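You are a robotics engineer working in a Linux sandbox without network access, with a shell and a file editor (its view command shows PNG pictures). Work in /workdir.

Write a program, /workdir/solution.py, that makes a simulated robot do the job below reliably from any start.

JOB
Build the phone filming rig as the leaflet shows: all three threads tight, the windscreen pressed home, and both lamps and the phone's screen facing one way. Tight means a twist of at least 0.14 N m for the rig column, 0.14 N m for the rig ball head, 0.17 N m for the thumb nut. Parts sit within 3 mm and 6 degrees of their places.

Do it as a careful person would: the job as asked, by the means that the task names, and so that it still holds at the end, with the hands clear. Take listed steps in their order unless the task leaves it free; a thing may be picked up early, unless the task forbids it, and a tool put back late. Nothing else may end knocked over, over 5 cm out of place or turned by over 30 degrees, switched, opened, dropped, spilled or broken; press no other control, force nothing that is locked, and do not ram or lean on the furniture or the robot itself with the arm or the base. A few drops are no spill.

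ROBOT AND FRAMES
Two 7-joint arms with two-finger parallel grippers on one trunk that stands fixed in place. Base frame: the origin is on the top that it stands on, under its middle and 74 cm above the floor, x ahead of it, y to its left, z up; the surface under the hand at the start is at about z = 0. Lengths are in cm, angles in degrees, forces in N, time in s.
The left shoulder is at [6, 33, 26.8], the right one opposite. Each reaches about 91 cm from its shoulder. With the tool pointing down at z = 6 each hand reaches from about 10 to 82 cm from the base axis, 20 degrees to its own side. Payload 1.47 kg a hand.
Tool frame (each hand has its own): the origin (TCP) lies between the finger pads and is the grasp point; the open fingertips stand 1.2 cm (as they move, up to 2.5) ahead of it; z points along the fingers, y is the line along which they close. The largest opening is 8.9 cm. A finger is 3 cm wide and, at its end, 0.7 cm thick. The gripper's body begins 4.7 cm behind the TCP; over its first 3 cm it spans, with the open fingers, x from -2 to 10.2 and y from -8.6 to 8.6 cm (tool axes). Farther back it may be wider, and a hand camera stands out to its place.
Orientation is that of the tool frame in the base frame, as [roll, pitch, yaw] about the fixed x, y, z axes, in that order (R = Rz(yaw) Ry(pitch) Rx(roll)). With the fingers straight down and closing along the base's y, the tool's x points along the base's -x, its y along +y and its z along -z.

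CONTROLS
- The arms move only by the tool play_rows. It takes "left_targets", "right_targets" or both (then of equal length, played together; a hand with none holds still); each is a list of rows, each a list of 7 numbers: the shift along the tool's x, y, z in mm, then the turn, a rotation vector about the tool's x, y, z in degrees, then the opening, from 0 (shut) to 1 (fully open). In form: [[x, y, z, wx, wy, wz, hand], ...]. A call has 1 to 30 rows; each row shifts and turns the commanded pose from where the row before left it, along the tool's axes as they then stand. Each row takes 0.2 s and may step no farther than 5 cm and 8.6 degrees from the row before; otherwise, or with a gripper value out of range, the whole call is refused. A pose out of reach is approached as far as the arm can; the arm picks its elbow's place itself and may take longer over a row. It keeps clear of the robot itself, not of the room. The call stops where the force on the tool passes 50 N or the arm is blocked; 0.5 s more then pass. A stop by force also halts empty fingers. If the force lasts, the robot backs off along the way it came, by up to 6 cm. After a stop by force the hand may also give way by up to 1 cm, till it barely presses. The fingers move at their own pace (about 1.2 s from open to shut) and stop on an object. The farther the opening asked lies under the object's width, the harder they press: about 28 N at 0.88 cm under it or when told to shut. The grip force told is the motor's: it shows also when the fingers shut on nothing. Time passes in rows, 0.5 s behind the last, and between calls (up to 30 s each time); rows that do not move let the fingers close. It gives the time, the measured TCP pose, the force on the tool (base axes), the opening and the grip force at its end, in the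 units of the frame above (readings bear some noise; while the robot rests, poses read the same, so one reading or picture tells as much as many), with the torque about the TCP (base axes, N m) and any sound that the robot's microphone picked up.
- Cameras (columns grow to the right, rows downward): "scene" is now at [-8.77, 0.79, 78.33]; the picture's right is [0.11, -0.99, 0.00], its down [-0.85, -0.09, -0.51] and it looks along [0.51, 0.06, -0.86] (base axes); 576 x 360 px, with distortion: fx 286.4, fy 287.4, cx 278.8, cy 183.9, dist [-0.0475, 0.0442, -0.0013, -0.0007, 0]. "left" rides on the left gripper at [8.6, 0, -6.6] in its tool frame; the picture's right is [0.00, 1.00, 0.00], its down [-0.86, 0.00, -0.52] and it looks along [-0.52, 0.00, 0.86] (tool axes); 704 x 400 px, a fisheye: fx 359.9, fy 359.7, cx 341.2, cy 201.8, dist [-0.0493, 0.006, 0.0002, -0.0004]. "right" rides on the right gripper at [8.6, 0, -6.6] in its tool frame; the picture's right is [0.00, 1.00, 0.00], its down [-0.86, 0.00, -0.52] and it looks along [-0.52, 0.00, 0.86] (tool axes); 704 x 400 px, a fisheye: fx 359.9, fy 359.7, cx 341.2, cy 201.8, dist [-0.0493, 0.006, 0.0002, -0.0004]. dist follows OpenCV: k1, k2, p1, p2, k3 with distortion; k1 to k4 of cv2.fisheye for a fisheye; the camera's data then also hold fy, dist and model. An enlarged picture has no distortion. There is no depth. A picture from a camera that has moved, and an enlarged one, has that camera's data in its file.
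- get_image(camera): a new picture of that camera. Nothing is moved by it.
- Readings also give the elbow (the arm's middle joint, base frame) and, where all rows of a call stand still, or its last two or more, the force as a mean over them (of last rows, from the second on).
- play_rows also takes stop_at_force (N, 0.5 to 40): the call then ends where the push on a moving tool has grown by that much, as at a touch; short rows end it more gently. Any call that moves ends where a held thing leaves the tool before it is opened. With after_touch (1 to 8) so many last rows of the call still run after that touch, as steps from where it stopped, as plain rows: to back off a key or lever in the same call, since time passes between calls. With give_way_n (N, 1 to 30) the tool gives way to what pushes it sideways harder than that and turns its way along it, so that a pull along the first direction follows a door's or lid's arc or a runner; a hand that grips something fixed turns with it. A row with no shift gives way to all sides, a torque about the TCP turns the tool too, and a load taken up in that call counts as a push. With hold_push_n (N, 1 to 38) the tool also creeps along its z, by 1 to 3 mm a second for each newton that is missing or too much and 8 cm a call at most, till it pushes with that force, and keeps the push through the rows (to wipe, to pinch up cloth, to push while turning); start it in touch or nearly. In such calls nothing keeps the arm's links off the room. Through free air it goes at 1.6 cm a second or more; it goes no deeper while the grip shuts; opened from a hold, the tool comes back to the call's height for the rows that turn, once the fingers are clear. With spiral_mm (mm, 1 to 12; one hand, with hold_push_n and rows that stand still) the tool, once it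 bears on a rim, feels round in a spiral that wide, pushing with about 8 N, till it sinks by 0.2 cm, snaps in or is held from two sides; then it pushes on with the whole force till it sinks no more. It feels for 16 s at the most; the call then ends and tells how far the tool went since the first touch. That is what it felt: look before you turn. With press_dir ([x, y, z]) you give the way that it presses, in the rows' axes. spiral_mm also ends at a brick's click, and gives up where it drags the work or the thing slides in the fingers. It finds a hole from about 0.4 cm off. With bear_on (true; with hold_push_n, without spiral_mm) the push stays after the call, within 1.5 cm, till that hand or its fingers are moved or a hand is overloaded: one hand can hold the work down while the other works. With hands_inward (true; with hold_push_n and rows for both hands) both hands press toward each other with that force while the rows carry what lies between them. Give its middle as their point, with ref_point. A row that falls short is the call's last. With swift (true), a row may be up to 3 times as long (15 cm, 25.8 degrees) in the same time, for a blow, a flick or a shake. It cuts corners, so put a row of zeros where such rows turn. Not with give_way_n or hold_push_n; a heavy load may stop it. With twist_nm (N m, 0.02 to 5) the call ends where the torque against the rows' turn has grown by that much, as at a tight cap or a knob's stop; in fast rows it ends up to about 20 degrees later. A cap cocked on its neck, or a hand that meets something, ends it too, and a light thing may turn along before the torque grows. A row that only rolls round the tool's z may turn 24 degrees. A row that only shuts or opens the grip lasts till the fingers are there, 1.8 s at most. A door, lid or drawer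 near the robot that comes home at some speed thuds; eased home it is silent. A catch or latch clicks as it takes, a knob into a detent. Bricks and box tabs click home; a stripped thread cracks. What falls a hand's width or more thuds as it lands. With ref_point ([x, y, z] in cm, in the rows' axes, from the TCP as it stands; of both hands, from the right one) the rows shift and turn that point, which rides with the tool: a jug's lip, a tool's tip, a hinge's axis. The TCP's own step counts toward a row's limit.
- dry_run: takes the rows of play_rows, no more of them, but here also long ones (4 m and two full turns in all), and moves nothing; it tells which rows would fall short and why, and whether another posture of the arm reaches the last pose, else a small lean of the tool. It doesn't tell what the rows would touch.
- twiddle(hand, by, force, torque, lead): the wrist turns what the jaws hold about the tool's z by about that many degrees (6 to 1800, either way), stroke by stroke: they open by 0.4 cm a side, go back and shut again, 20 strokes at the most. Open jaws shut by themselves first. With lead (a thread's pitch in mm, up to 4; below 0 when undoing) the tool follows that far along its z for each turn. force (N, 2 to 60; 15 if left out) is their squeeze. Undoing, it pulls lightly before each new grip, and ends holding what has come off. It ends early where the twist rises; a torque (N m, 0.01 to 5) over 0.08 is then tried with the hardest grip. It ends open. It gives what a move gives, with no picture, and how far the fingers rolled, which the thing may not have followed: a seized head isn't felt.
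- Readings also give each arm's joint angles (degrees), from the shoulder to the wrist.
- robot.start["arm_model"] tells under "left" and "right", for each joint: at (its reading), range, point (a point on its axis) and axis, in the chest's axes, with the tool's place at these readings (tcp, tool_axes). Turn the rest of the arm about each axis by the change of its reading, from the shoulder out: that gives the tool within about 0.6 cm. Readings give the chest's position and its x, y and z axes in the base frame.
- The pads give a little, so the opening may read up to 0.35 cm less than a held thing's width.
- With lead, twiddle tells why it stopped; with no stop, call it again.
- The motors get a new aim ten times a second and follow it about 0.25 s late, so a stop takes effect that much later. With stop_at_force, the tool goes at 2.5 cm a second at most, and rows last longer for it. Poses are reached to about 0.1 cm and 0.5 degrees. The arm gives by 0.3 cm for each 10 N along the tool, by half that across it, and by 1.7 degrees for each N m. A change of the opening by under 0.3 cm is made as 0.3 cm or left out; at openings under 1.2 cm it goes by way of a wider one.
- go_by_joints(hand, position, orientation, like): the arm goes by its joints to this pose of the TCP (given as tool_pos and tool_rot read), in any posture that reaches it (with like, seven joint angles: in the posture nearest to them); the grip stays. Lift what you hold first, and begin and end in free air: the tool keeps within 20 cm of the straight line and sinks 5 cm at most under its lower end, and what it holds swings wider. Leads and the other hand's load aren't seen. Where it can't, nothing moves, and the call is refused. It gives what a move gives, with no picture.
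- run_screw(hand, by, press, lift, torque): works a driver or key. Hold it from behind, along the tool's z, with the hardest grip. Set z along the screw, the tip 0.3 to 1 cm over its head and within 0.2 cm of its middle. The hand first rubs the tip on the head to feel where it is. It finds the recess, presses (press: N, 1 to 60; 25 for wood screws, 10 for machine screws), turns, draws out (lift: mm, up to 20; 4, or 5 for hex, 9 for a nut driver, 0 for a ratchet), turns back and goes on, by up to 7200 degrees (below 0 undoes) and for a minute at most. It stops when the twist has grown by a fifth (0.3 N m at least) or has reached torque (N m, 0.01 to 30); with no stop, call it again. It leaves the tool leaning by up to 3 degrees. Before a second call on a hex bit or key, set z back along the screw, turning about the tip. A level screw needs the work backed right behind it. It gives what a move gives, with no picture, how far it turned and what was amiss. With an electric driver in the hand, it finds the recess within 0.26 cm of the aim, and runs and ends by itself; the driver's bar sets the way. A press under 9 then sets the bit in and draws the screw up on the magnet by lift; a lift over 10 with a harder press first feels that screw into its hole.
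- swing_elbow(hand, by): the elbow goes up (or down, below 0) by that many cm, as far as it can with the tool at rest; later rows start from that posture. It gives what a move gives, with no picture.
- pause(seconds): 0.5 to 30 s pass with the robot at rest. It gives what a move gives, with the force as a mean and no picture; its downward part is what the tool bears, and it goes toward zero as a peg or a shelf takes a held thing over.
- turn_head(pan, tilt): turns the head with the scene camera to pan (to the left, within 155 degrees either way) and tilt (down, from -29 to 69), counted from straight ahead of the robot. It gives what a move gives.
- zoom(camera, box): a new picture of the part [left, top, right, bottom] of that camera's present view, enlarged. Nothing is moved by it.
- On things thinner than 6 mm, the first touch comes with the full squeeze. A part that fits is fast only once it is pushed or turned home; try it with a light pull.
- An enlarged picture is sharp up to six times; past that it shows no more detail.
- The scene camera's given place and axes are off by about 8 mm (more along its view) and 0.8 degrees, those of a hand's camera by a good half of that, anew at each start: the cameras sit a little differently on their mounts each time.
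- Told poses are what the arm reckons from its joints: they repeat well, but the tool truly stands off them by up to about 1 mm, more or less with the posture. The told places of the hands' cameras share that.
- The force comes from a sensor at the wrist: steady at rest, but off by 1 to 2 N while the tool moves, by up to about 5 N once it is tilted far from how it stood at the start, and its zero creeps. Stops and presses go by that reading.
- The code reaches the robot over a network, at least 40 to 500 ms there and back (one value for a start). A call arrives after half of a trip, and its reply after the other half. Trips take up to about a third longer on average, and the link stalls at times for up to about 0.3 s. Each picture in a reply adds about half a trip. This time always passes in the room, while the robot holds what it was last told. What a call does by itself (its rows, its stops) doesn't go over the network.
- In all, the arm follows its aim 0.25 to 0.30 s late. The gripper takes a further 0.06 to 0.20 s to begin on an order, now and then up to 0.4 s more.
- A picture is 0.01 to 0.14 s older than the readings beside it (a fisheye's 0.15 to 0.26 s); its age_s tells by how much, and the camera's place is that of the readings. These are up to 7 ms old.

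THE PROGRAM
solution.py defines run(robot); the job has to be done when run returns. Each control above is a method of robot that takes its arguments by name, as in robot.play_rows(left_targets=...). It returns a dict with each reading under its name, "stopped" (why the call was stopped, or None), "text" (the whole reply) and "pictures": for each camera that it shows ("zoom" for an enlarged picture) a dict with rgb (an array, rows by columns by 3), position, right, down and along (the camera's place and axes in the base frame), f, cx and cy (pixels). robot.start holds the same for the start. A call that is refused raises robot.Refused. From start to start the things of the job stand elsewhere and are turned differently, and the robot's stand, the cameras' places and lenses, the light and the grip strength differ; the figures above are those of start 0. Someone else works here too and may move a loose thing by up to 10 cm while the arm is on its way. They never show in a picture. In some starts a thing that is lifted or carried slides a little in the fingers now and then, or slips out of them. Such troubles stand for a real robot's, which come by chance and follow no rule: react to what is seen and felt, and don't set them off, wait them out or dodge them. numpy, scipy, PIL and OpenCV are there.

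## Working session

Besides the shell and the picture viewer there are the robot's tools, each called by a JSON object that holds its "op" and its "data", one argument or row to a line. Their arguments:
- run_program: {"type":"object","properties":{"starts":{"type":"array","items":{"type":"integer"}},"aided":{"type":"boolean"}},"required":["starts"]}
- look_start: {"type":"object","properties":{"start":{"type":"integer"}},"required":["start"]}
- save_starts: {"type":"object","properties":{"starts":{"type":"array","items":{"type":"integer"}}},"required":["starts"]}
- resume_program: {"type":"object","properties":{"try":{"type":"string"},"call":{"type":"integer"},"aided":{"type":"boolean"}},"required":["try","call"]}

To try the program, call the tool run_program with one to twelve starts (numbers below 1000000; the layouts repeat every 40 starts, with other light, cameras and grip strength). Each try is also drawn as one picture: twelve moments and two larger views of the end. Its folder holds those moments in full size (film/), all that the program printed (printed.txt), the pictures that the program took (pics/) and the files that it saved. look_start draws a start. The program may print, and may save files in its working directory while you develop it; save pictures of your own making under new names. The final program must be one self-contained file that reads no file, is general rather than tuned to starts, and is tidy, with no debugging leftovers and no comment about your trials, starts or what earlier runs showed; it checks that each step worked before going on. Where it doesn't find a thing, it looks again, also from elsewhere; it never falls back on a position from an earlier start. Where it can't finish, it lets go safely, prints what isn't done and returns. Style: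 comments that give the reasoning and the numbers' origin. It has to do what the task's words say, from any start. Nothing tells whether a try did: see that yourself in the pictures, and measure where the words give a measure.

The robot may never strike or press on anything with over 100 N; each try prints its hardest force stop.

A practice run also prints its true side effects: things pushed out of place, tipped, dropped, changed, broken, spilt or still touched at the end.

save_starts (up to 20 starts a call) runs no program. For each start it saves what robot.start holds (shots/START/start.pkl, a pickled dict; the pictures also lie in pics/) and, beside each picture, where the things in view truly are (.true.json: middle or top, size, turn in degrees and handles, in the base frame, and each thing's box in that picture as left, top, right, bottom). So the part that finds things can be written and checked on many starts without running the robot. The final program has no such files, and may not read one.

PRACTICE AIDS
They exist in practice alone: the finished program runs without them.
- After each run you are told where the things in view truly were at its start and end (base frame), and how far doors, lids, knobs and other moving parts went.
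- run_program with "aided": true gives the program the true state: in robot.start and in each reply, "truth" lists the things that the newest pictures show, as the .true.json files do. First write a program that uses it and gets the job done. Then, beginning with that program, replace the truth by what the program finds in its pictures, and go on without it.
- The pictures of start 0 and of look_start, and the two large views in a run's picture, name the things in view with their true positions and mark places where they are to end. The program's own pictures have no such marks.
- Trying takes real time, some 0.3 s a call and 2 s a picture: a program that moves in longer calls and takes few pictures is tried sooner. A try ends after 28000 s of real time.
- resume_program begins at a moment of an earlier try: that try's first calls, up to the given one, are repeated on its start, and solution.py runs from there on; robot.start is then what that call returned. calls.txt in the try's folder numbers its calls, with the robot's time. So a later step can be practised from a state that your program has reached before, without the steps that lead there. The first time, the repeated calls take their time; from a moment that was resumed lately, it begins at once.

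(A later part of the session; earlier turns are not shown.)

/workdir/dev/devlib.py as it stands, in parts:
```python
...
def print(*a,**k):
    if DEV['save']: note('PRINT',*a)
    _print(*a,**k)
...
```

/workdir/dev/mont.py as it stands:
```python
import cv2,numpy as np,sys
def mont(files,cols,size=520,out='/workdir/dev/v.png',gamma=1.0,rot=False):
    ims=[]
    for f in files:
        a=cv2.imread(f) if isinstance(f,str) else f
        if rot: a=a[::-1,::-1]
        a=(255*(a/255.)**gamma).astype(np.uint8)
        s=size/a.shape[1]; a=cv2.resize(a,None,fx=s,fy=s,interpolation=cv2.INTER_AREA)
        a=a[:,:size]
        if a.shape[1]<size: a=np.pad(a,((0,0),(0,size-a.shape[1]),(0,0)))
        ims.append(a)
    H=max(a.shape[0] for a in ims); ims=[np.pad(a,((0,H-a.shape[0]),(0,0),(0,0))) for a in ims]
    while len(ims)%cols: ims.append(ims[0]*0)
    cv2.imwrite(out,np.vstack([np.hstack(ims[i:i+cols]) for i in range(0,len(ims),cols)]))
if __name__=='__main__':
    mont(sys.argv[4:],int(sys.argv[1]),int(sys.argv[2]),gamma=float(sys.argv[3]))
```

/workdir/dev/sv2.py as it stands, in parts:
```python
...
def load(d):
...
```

```bash
cd /workdir/runs/042_start3029/pics && python - <<'EOF'
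import glob,cv2,json,numpy as np,sys
sys.path.insert(0,'/workdir/dev')
from mont import mont
fs=sorted(glob.glob('*_zoom.png'),key=lambda f:int(f.split('_')[0])); out=[]
for f in fs:
    n=int(f.split('_')[0])
    if 330<n<620:
        a=cv2.imread(f).astype(int); red=((a[...,2]>1.9*a[...,1])&(a[...,2]>60)).mean()
        if red>.0005:
            j=json.load(open(f[:-3]+'json')); im=a.astype(np.uint8); cv2.putText(im,str(n),(10,60),0,2,(255,0,0),5); out.append(im); print(n,round(red,4),np.round(j['position'],0),round(j['f']))
mont(out[:30],6,260,gamma=.8)
EOF
```

```text
363 0.1523 [44.  0. 17.] 1267
367 0.1663 [ 41. -14.  13.] 1095
373 0.0522 [ 41. -14.  10.] 804
378 0.054 [68. 25. 15.] 803
387 0.1837 [68. 25. 14.] 1198
391 0.0022 [53. 41. 42.] 341
394 0.0028 [50. 14. 42.] 341
397 0.002 [68. 26. 42.] 341
401 0.1425 [65. 33. 17.] 1278
406 0.0022 [54. 41. 42.] 341
410 0.0028 [50. 13. 42.] 341
413 0.002 [68. 24. 42.] 341
417 0.1497 [58. 34. 18.] 1319
421 0.1814 [67. 27. 15.] 1192
425 0.0022 [53. 41. 42.] 341
428 0.0028 [50. 13. 42.] 341
432 0.002 [67. 25. 42.] 341
439 0.147 [42. 36. 11.] 1715
443 0.1855 [55. 26. 16.] 1182
449 0.0736 [57. 26. 14.] 904
457 0.0648 [55. 16. 10.] 907
465 0.1881 [54. 13.  8.] 1274
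472 0.0036 [55. 41. 16.] 298
475 0.0018 [46. 30. 12.] 301
494 0.0025 [37. -3. 28.] 301
505 0.0025 [37. -3. 28.] 301
591 0.0058 [31. -0. 29.] 560
617 0.0081 [47. 26. 32.] 294
```

View /workdir/dev/v.png

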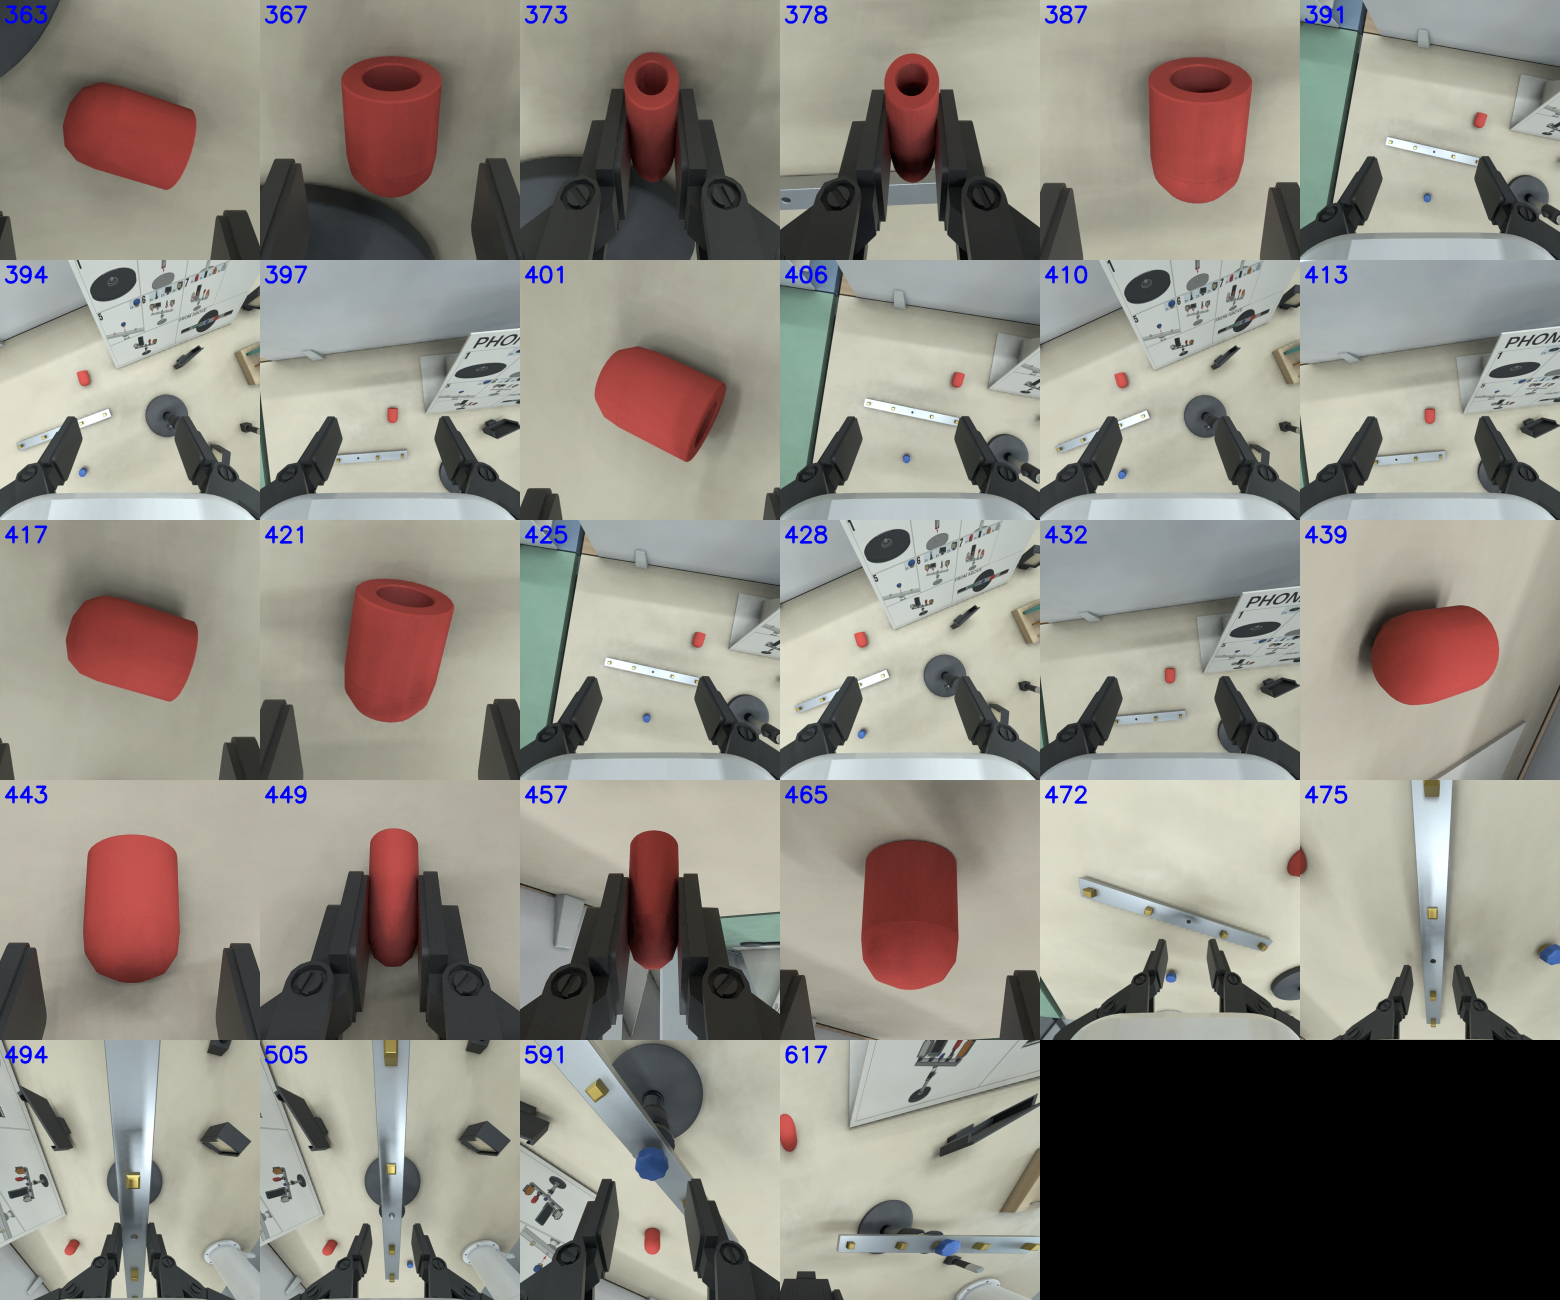

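```bash
cd /workdir && md5sum solution.py dev/final_v2.py && cat src/70_job.py && awk 'length > 120 {print FILENAME": "FNR": "$0}' solution.py
```

```text
32593cc84f18ab3457c60016011bf69e  solution.py
32593cc84f18ab3457c60016011bf69e  dev/final_v2.py


# ---------------------------------------------------------------- the job

# A step is given up after so many attempts, or when one and the same thing has gone wrong so often.
# Slips come by chance and say nothing about the next attempt, so only the first limit holds for them.
ATTEMPTS, SAME_TROUBLE = 14, 4


class Job:
    """The robot and all that is known of the table."""

    def __init__(self, robot):
        self.robot, self.readings = robot, robot.start
        self.parts = {name: Part(name) for name in ["base"] + [step.part for step in STEPS]}
        self.fixed = []  # the leaflet, the rack and the partition
        self.table = None  # which points of the grid are on the table
        self.floor = 0  # the height under which things may stand that are not known yet
        self.calibrated = False
        self.head_mount = np.eye(4)  # how the head's camera truly sits against its told pose
        self.bar_yaw = 0
        self.snapped = False  # whether the microphone has heard a snap
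        self.move = None  # the move that is under way
        self.done = []
        self.hands = [Hand(self, side) for side in ("left", "right")]

    def call(self, name, **arguments):
        reply = getattr(self.robot, name)(**arguments)
        if "left_tool_pos" in reply:
            self.readings = reply
        self.snapped |= any(line.startswith("heard") and "snap" in line for line in reply["text"].splitlines())
        return reply

    def other(self, hand):
        return self.hands[hand is self.hands[0]]

    def bodies(self):
        return [part for part in self.parts.values() if not part.lost] + self.fixed

    def steps_left(self):
        """The steps that are not done, or whose part has come off again."""
        return [step for step in STEPS if not (step.part in self.done and self.parts[step.part].fitted)]


def prepare(job, step):
    """Stands parts on free spots till nothing keeps the step's part from being fitted."""
    for _ in range(4):
        job.move = plan_preparation(job, step)
        if not job.move:
            return
        note("SHIFT", job.move.part.name, job.move.hand.side, job.move.cost, job.move.goal[:2, 3])
        if job.move.grip.width:
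            take(job, job.move)
            put_down(job, job.move.hand, job.move.goal, job.move.q[1])
        else:
            drag(job, job.move)


def fit_part(job, step):
    part = job.parts[step.part]
    if part.lost:
        raise Trouble(f"the {part.name} can't be found", job.parts["base"].middle())
    # The bar will overhang some of the table, so what is in its way is moved before it goes on.
    for later in job.steps_left()[1:] if part.kind == "bar" else []:
        prepare(job, later)
    prepare(job, step)
    job.move = plan_step(job, step) or (part.name not in THREADS and plan_step(job, step, upright_tool=False))
    if not job.move:
        raise Trouble(f"no hand can bring the {part.name} to its place", part.middle())
    hand = job.move.hand
    note("FIT", part.name, hand.side, job.move.cost, job.move.grip.width, np.degrees(job.move.q).round())
    take(job, job.move)
    goal = line_up(job, step, job.move)
    fasten = screw_on if part.name in THREADS else press_on if part.kind == "windscreen" else set_in
    fasten(job, step, hand, goal)
    part.T = place_of(job, step)
    if part.kind == "nut":
        find_bar_again(job, hand)
    check_rest(job, hand, part)
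    part.on = job.parts[step.on]


def put_back(job, hand):
    part = hand.held
    if part.name in RACK and lean(hand.origin) < 10:
        depth = EMPTY_RACK.all_corners[:, 2].max() - hand.origin[2, 3]
        hand.travel(shift(z=depth + 2) @ hand.origin @ inv(hand.hold))
        check_hold(job, hand)
        lower_in(job, hand, hand.origin, depth)
        open_hand(hand)
        part.T = hand.origin
        draw_back(hand, part)
    else:
        put_down(job, hand, hand.origin, job.move.q[0])


def free_hand(job, hand, first_try):
    """Puts back what the hand holds, and gets the fingers clear."""
    if hand.held:
        part = hand.held
        if not hand.slide(shift(z=3) @ hand.T, 0.4, stop_at_force=8):  # it is caught, so it won't fall
            open_hand(hand)
            draw_back(hand, part)
        elif first_try:
            put_back(job, hand)
        else:
            set_aside(job, hand)
            look_again(job, part.middle())
    elif not hand.parked and hand.gap_at(hand.room(), hand.q) < 2:
        hand.set_width(hand.width + 1)
        hand.slide(hand.T @ shift(z=-7), 0.7, stop_at_force=10)


def recover(job, trouble):
    """Frees the hands and looks at what has changed."""
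    if job.move:
        job.move.part.failed.append(job.move)
    for attempt in range(3):
        try:
            for hand in job.hands:
                free_hand(job, hand, attempt == 0)
            if trouble.where is not None:
                look_again(job, trouble.where)
            return
        except Trouble as more:
            print(f"While recovering: {more}.")
            trouble.where = trouble.where if more.where is None else more.where


def build(job):
    """Works through the steps, each in several attempts if need be, till all are done or one is given up."""
    troubles = collections.defaultdict(collections.Counter)
    while job.steps_left():
        step = job.steps_left()[0]
        checkpoint(job, step.part)
        try:
            fit_part(job, step)
            job.done.append(step.part)
        except Trouble as trouble:
            print(f"Fitting the {step.part}: {trouble}.")
            count = troubles[step.part]
            count[str(trouble)] += 1
            recover(job, trouble)
            stuck = count[str(trouble)] >= SAME_TROUBLE and not isinstance(trouble, Slip)
            # A thread that has caught can't be taken off again by a mere lift.
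            if stuck or count.total() >= ATTEMPTS or job.parts[step.part].fitted or any(hand.held for hand in job.hands):
                return


def let_go_safely(job):
    """Sets down whatever is still held, and draws the arms in."""
    for hand in job.hands:
        with contextlib.suppress(Trouble, job.robot.Refused):
            if hand.held:
                set_aside(job, hand)
            hand.park()


def run(robot):
    job = Job(robot)
    try:
        survey(job)
        choose_bar_yaw(job)
        build(job)
    except Exception as error:  # whatever it is, the hands still have to be freed
        print(f"Stopped: {error}.")
        note(__import__("traceback").format_exc())
    let_go_safely(job)
    left = [step.part for step in job.steps_left()]
    print("Not done: " + ", ".join(left) + "." if left else "The rig is built.")
solution.py: 2496:             if stuck or count.total() >= ATTEMPTS or job.parts[step.part].fitted or any(hand.held for hand in job.hands):
```

```bash
cd /workdir && grep -n "isn't where\|not where" src/*.py; cat dev/final.py; ls; ls runs 2>/dev/null | tail -20
```

```text
src/60_handle.py:24:        raise Trouble(f"the {parts[-1].name} isn't where it was", parts[-1].middle())
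"""builds /workdir/solution.py from src without the logging statements"""
import ast,glob,re,collections
s=''.join(open(f).read() for f in sorted(glob.glob('/workdir/src/*.py'))); L=s.split('\n'); drop=set()
for n in ast.walk(ast.parse(s)):
    if isinstance(n,ast.Expr) and isinstance(n.value,ast.Call) and getattr(n.value.func,'id','') in('note','checkpoint'): drop|=set(range(n.lineno-1,n.end_lineno))
s='\n'.join(l for i,l in enumerate(L) if i not in drop); t=ast.parse(s); open('/workdir/solution.py','w').write(s)
assert not re.search(r'\b(note|checkpoint|DEV)\b',s)
print(len(s.splitlines()),'lines; longest',max(map(len,s.splitlines())),'; over 120:',sum(len(l)>120 for l in s.splitlines()))
loads=collections.Counter([n.id for n in ast.walk(t) if isinstance(n,ast.Name) and isinstance(n.ctx,ast.Load)]+[n.attr for n in ast.walk(t) if isinstance(n,ast.Attribute) and isinstance(n.ctx,ast.Load)])
for n in ast.walk(t):
    if isinstance(n,(ast.FunctionDef,ast.ClassDef)) and not loads[n.name] and not n.name.startswith('__'): print('unused def',n.name)
    if isinstance(n,ast.Attribute) and isinstance(n.ctx,ast.Store) and not loads[n.attr]: print('unused attr',n.attr,n.lineno)
    if isinstance(n,ast.FunctionDef):
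        ld={m.id for m in ast.walk(n) if isinstance(m,ast.Name) and isinstance(m.ctx,ast.Load)}
        for m in ast.walk(n):
            v=m.id if isinstance(m,ast.Name) and isinstance(m.ctx,ast.Store) else m.arg if isinstance(m,ast.arg) else None
            if v and v not in ld and v not in('_','self'): print('unused local',n.name,v)
for n in t.body:
    if isinstance(n,ast.Assign):
        for m in ast.walk(n.targets[0]):
            if isinstance(m,ast.Name) and not loads[m.id]: print('unused global',m.id)
    if isinstance(n,(ast.Import,ast.ImportFrom)):
        for a in n.names:
            if not loads[a.asname or a.name]: print('unused import',a.name)
dev
pics
runs
shots
solution.py
src
start0
039_start417
039_start421
040_start1003
040_start1014
040_start1026
040_start1031
040_start1048
040_start1059
041_start2004
041_start2016
041_start2023
041_start2037
041_start2051
041_start2068
042_start3006
042_start3018
042_start3029
042_start3047
042_start3055
042_start3073
```

```bash
cd /workdir && sed -n 1,140p src/60_handle.py; cat runs/042_start3029/printed.txt
```

```text
# ---------------------------------------------------------------- taking, carrying and letting go

def corners(*bodies):
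    return np.concatenate([apply(b.T, b.shape.all_corners) for b in bodies])


def measure(job, parts, views, sigma):
    """Fits parts that rest together.  `sigma`: along the table, upward, in lean and in yaw."""
    along, up, tilt, yaw = sigma
    body = joined(parts) if len(parts) > 1 else parts[0]
    others = [b for b in job.bodies() if b not in parts and all(b is not hand.held for hand in job.hands)]
    fit = Fit(views, body, others, pose(body.middle()), [along, along, up, tilt, tilt, yaw])
    note("measure", parts[-1].name, len(views), fit, fit.newest)
    return fit


def locate(job, parts, views, sigma, least):
    """Corrects the pose of these parts and of all that they carry, if the newest view bears it out."""
    fit = measure(job, parts, views, sigma)
    if fit.newest < least or fit.count < 30:
        parts[-1].mistaken.append(parts[-1].T)
        raise Trouble(f"the {parts[-1].name} isn't where it was", parts[-1].middle())
    move_along([p for p in job.parts.values() if parts[0] in p.stack()], fit.T @ inv(parts[0].T))
    return fit.quality


def look_from_the_side(hand, part, tool):
    """A view of a part from over a pose of the tool, with the wrist rolled aside; in a list, empty if there is none."""
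    roll = -hand.arm.roll_sense * np.sign(hand.arm.solve([tool], hand.q)[0][0, 6] or 1)  # away from the nearer limit
    poses = [tool @ shift(z=-extra) @ turn("z", a * roll) for a in (110, -110, 70, -70, 0) for extra in (4, 9)]
    return [hand.look(corners(part), 2)] if hand.go_to_first(poses) else []


def check_way_round(job, hand, part, views):
    """Some parts have much the same outline end for end or back to front, so the colours have to agree as well."""
    sightings = [Sighting(view, hand.table_colour, POST) for view in views]
    chart = Chart(sightings, [b for b in job.bodies() if b is not part])
    poses = [part.T, part.reversed()]
    if part.kind == "phone":  # only the lenses on its back tell which end is its top
        back_shows = any(apply(inv(part.T), view.eye)[1] > 3 for view in views)
        poses[1:] = [part.flipped(axis) for axis in ("zy" if back_shows else "z")]
    (present, _), *others = (chart.confirm(part.shape, T) for T in poses)
    score, T = max(others, key=lambda found: found[0] or 0)
    note("way round", present, [s for s, _ in others])
    if score and score > (present or 1) + 0.04:
        part.T = T
        raise Trouble(f"the {part.name} is the other way round")


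def feel_for_support(hand, grip):
    """Sets the fingertips so that, once shut, they end half a mm over what a flat part lies on."""
    advance = (fingertip(grip.width) - fingertip(grip.open)) * -hand.T[2, 2]
    hand.slide(shift(z=-advance - 0.8) @ hand.T, 0.04, stop_at_force=3)
    note("support", box_floor(hand.T, gripper_boxes(grip.open)[:2]), hand.rest())
    hand.go(shift(z=advance + 0.05) @ hand.T, 0.2)


def take(job, move):
    """Grips a part and lifts it.  One picture can't tell depth well, so it is first seen from two sides."""
    part, hand, grip = move.part, move.hand, move.grip
    hand.claim_room()
    hand.set_width(grip.open)
    before = grip.T @ shift(z=-retreat(part, grip))
    views = look_from_the_side(hand, part, part.T @ before)
    doubt = 4 if part.askew else 1  # the table tells a part's height and lean better than a picture does
    roughly, finely = (0.6, 0.1 * doubt, doubt, part.yaw_for(0.4)), (0.2, 0.15, 0.5 * doubt, part.yaw_for(0.1))
    if views:
        locate(job, [part], views, roughly, 0.55)
    hand.travel(part.T @ before, move.q[0])
    views.append(hand.look(corners(part), 1.5))
    seen = locate(job, [part], views, finely if len(views) > 1 else roughly, 0.6)
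    if part.kind == "phone" and part.failed or seen < 0.9 and (len(part.spins) == 1 or lean(part.T) > 45):
        check_way_round(job, hand, part, views)
    hand.go(part.T @ before)
    if not hand.approach(part.T @ grip.T, 0.5, 5):
        raise Trouble(f"the fingers met something at the {part.name}", part.middle())
    if grip.by_edges:
        feel_for_support(hand, grip)
    hand.set_width(0)
    note("width", hand.width, hand.reading("grip_force"), hand.force)
    if not grip.holds(hand.width):
        hand.set_width(grip.open)
        raise Trouble(f"the fingers missed the {part.name}", part.middle())
    hand.held, hand.grip, hand.origin = part, grip, part.T
    hand.hold, hand.depth_error = inv(hand.T) @ part.T, None
    check_hold(job, hand)
    if not hand.slide(shift(z=3) @ hand.T, 0.4, stop_at_force=12):  # the heaviest part weighs 2.2 N
        raise Trouble(f"the {part.name} is caught on something", part.middle())


def look_from_head(job, hand):
    """The head's view of the held part over its seat, or None if the rig can't be made out in it.

    At the rig, the errors in that camera's told pose add up to as much as 3 cm.  So its picture is
    placed by the whole rig, and then by the part that has the seat.
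    """
    rig = [part for part in job.parts.values() if part.fitted]
    receiver = min(rig, key=lambda part: np.linalg.norm((part.middle() - hand.held.middle())[:2]))
    whole = View(job.robot.start["pictures"]["scene"], np.eye(4))
    uv, pad = whole.project(corners(hand.held, receiver)), 3.5 * whole.scale(receiver.middle())
    region = np.clip([uv.min(0) - pad, uv.max(0) + pad], 0, whole.size)
    if (region[1] - region[0]).min() < 2 * pad:
        return None
    picture = job.call("zoom", camera="scene", box=region.ravel().tolist())["pictures"]["zoom"]
    arms = joined([h.outline() for h in job.hands])
    view = View(picture, job.head_mount, joined([arms, hand.held]))

    def place(T, parts, sigma):
        view.T = T
        fit = measure(job, parts, [view], sigma)
        view.T = parts[0].T @ inv(fit.T) @ T
        return fit.quality > 0.65

    offsets = sorted(itertools.product(np.linspace(-3, 3, 5), repeat=2), key=np.linalg.norm)
    placed = any(place(T, rig, (0.8, 0.8, 0.6, 0.6)) for T in [view.T @ shift(*xy) for xy in offsets])
    if not (placed and place(view.T, [receiver], (0.15, 0.15, 0.05, 0.05))):
        return None
    job.head_mount, view.gripper = inv(view.told) @ view.T, arms
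    return view


def check_hold(job, hand):
    """Measures how the part sits in the fingers, in which it may have slid or tipped.

    The first picture is taken while the part's place is still known from two sides.  What that
    picture gets wrong in depth is taken out of the later ones.  The hand sees the phone and the
    filters edge on and can't tell a slide from a tilt, so over the rig the head looks at them too.
    """
    part = hand.held
    view = hand.look(corners(part), 1.5)
    body = Body(part.shape, part.T)
    if part.kind == "windscreen":  # the foam is squashed between the jaws
        squash = inv(hand.hold) @ np.diag([1, min(hand.width / hand.grip.width, 1), 1, 1]) @ hand.hold
        body.shape = Shape(*[(colour, apply(squash, c)) for colour, c in zip(part.shape.colours, part.shape.corners)])
    pads, others = hand.T @ shift(z=fingertip(hand.width) - 1), [b for b in job.bodies() if b is not part]
    face_on = part.name in RACK and part.T[2, 3] > job.parts["bar"].T[2, 3] and look_from_head(job, hand)
    if face_on:
        fit = Fit([view, face_on], body, others, pads, [0.4, 0.15, 0.7, 0.7, 4, 1.0])
The column is tight at 0.21 N m.
The ball head is tight at 0.26 N m.
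Fitting the bar: the windscreen isn't where it was.
Fitting the bar: the windscreen isn't where it was.
Fitting the bar: the windscreen isn't where it was.
The nut is tight at 0.27 N m.
The rig is built.
```

```bash
cd /workdir && ls runs/042_start3029 && ls runs/042_start3029/pics | grep png | awk -F_ '$1>=300 && $1<=470' | tr '\n' ' ' && awk '$1+0>=330 && $1+0<=455' runs/042_start3029/calls.txt | cut -c1-170 | head -140
```

```text
calls.txt
film
film.png
pics
printed.txt
solution.py
328_zoom.png 333_zoom.png 337_zoom.png 344_zoom.png 349_zoom.png 357_zoom.png 363_zoom.png 367_zoom.png 373_zoom.png 378_zoom.png 387_zoom.png 391_zoom.png 394_zoom.png 397_zoom.png 401_zoom.png 406_zoom.png 410_zoom.png 413_zoom.png 417_zoom.png 421_zoom.png 425_zoom.png 428_zoom.png 432_zoom.png 439_zoom.png 443_zoom.png 449_zoom.png 457_zoom.png 465_zoom.png 330 682.0 s play_rows
331 683.1 s pause
332 683.3 s zoom
333 685.7 s play_rows
334 689.0 s go_by_joints
335 692.0 s go_by_joints
336 693.1 s pause
337 693.3 s zoom
338 693.6 s dry_run
339 696.1 s play_rows
340 699.5 s play_rows
341 700.6 s pause
342 702.9 s play_rows
343 705.0 s play_rows
344 706.2 s pause
345 706.3 s zoom
346 708.0 s play_rows
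347 710.8 s go_by_joints
348 712.0 s pause
349 712.1 s zoom
350 714.6 s go_by_joints
351 715.8 s pause
352 715.9 s zoom
353 717.7 s go_by_joints
354 718.9 s pause
355 719.0 s zoom
356 728.4 s play_rows
357 731.5 s go_by_joints
358 732.7 s pause
359 732.9 s zoom
360 734.5 s play_rows
361 736.6 s go_by_joints
362 738.6 s go_by_joints
363 739.7 s pause
364 739.9 s zoom
365 742.4 s go_by_joints
366 743.6 s pause
367 743.8 s zoom
368 746.2 s go_by_joints
369 747.3 s pause
370 747.5 s zoom
371 759.2 s play_rows
372 762.3 s go_by_joints
373 763.5 s pause
374 763.7 s zoom
375 766.8 s go_by_joints
376 767.9 s go_by_joints
377 769.1 s pause
378 769.3 s zoom
379 770.9 s play_rows
380 773.7 s go_by_joints
381 774.9 s pause
382 775.0 s zoom
383 777.5 s go_by_joints
384 778.7 s pause
385 778.9 s zoom
386 780.6 s go_by_joints
387 781.8 s pause
388 782.0 s zoom
389 792.1 s go_by_joints
390 794.0 s play_rows
391 797.5 s go_by_joints
392 800.5 s go_by_joints
393 801.9 s go_by_joints
394 803.1 s pause
395 803.3 s zoom
396 806.8 s go_by_joints
397 808.1 s go_by_joints
398 809.3 s pause
399 809.5 s zoom
400 810.5 s play_rows
401 810.7 s dry_run
402 812.8 s play_rows
403 814.3 s play_rows
404 815.5 s pause
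405 815.6 s zoom
406 818.1 s play_rows
407 820.1 s go_by_joints
408 821.8 s go_by_joints
409 823.1 s go_by_joints
410 824.3 s pause
411 824.5 s zoom
412 824.7 s dry_run
413 827.2 s play_rows
414 830.7 s play_rows
415 831.9 s pause
416 833.4 s play_rows
417 835.5 s play_rows
418 836.7 s pause
419 836.9 s zoom
420 839.4 s go_by_joints
421 842.0 s go_by_joints
422 844.6 s go_by_joints
423 846.9 s play_rows
424 848.7 s go_by_joints
425 850.0 s pause
426 850.2 s zoom
427 853.4 s go_by_joints
428 854.6 s pause
429 854.8 s zoom
430 855.9 s play_rows
431 856.1 s dry_run
432 858.2 s play_rows
433 859.7 s play_rows
434 860.9 s pause
435 861.0 s zoom
436 863.4 s play_rows
437 865.5 s go_by_joints
438 866.7 s go_by_joints
439 867.9 s pause
440 868.1 s zoom
441 869.6 s go_by_joints
442 870.8 s pause
443 870.9 s zoom
444 872.3 s go_by_joints
445 873.5 s go_by_joints
446 874.6 s pause
447 874.8 s zoom
448 876.4 s play_rows
449 877.6 s pause
450 878.7 s play_rows
451 883.4 s play_rows
452 885.7 s play_rows
453 889.3 s play_rows
454 890.5 s pause
455 892.0 s play_rows
```

```bash
cd /workdir; grep -n "def look_again" -A60 src/*.py | cut -d- -f3- | head -110
```

```text
src/48_survey.py:158:def look_again(job, point):
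    """Looks round a point for what has been moved or dropped, and then, if need be, all over the table."""
    hand = min(job.hands, key=lambda h: abs(np.linalg.norm((point - h.arm.shoulder)[:2]) - 42))
    hand.set_width(FULL_WIDTH)
    way = pose(point * [1, 1, 0]) @ turn("z", heading(point - hand.arm.shoulder))
    near = [hand.look_down([apply(way, (x * share, y * share, z)) for share in (1, 0.4) for z in (42, 52)])
            for x, y in ((-8, 14), (-8, -14), (8, 0))]
    shots, doubtful = [(hand, *shot) for shot in near if shot], set()
    for stations, least in (((), 0.6), (STATIONS, 0.55), (MORE_STATIONS, 0.4)):
        shots += tour(job, stations) if stations else []
        if shots:
            sightings = sightings_of(shots)
            for part in review(job, sightings):
                part.lost = True
                doubtful.add(part)
            if search(job, sightings, least, fallen=True):
                return
    for part in doubtful:  # it is nowhere else, so a close look will tell
        part.lost = False
```

```bash
cd /workdir && python dev/mont.py 4 400 0.7 $(for n in 328 333 337 344 349 357 363 367 373 378 387 391 394 397 401 406 410 413 417 421; do echo runs/042_start3029/pics/${n}_zoom.png; done) && cat dev/mont.py
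```

```text
import cv2,numpy as np,sys
def mont(files,cols,size=520,out='/workdir/dev/v.png',gamma=1.0,rot=False):
    ims=[]
    for f in files:
        a=cv2.imread(f) if isinstance(f,str) else f
        if rot: a=a[::-1,::-1]
        a=(255*(a/255.)**gamma).astype(np.uint8)
        s=size/a.shape[1]; a=cv2.resize(a,None,fx=s,fy=s,interpolation=cv2.INTER_AREA)
        a=a[:,:size]
        if a.shape[1]<size: a=np.pad(a,((0,0),(0,size-a.shape[1]),(0,0)))
        ims.append(a)
    H=max(a.shape[0] for a in ims); ims=[np.pad(a,((0,H-a.shape[0]),(0,0),(0,0))) for a in ims]
    while len(ims)%cols: ims.append(ims[0]*0)
    cv2.imwrite(out,np.vstack([np.hstack(ims[i:i+cols]) for i in range(0,len(ims),cols)]))
if __name__=='__main__':
    mont(sys.argv[4:],int(sys.argv[1]),int(sys.argv[2]),gamma=float(sys.argv[3]))
```

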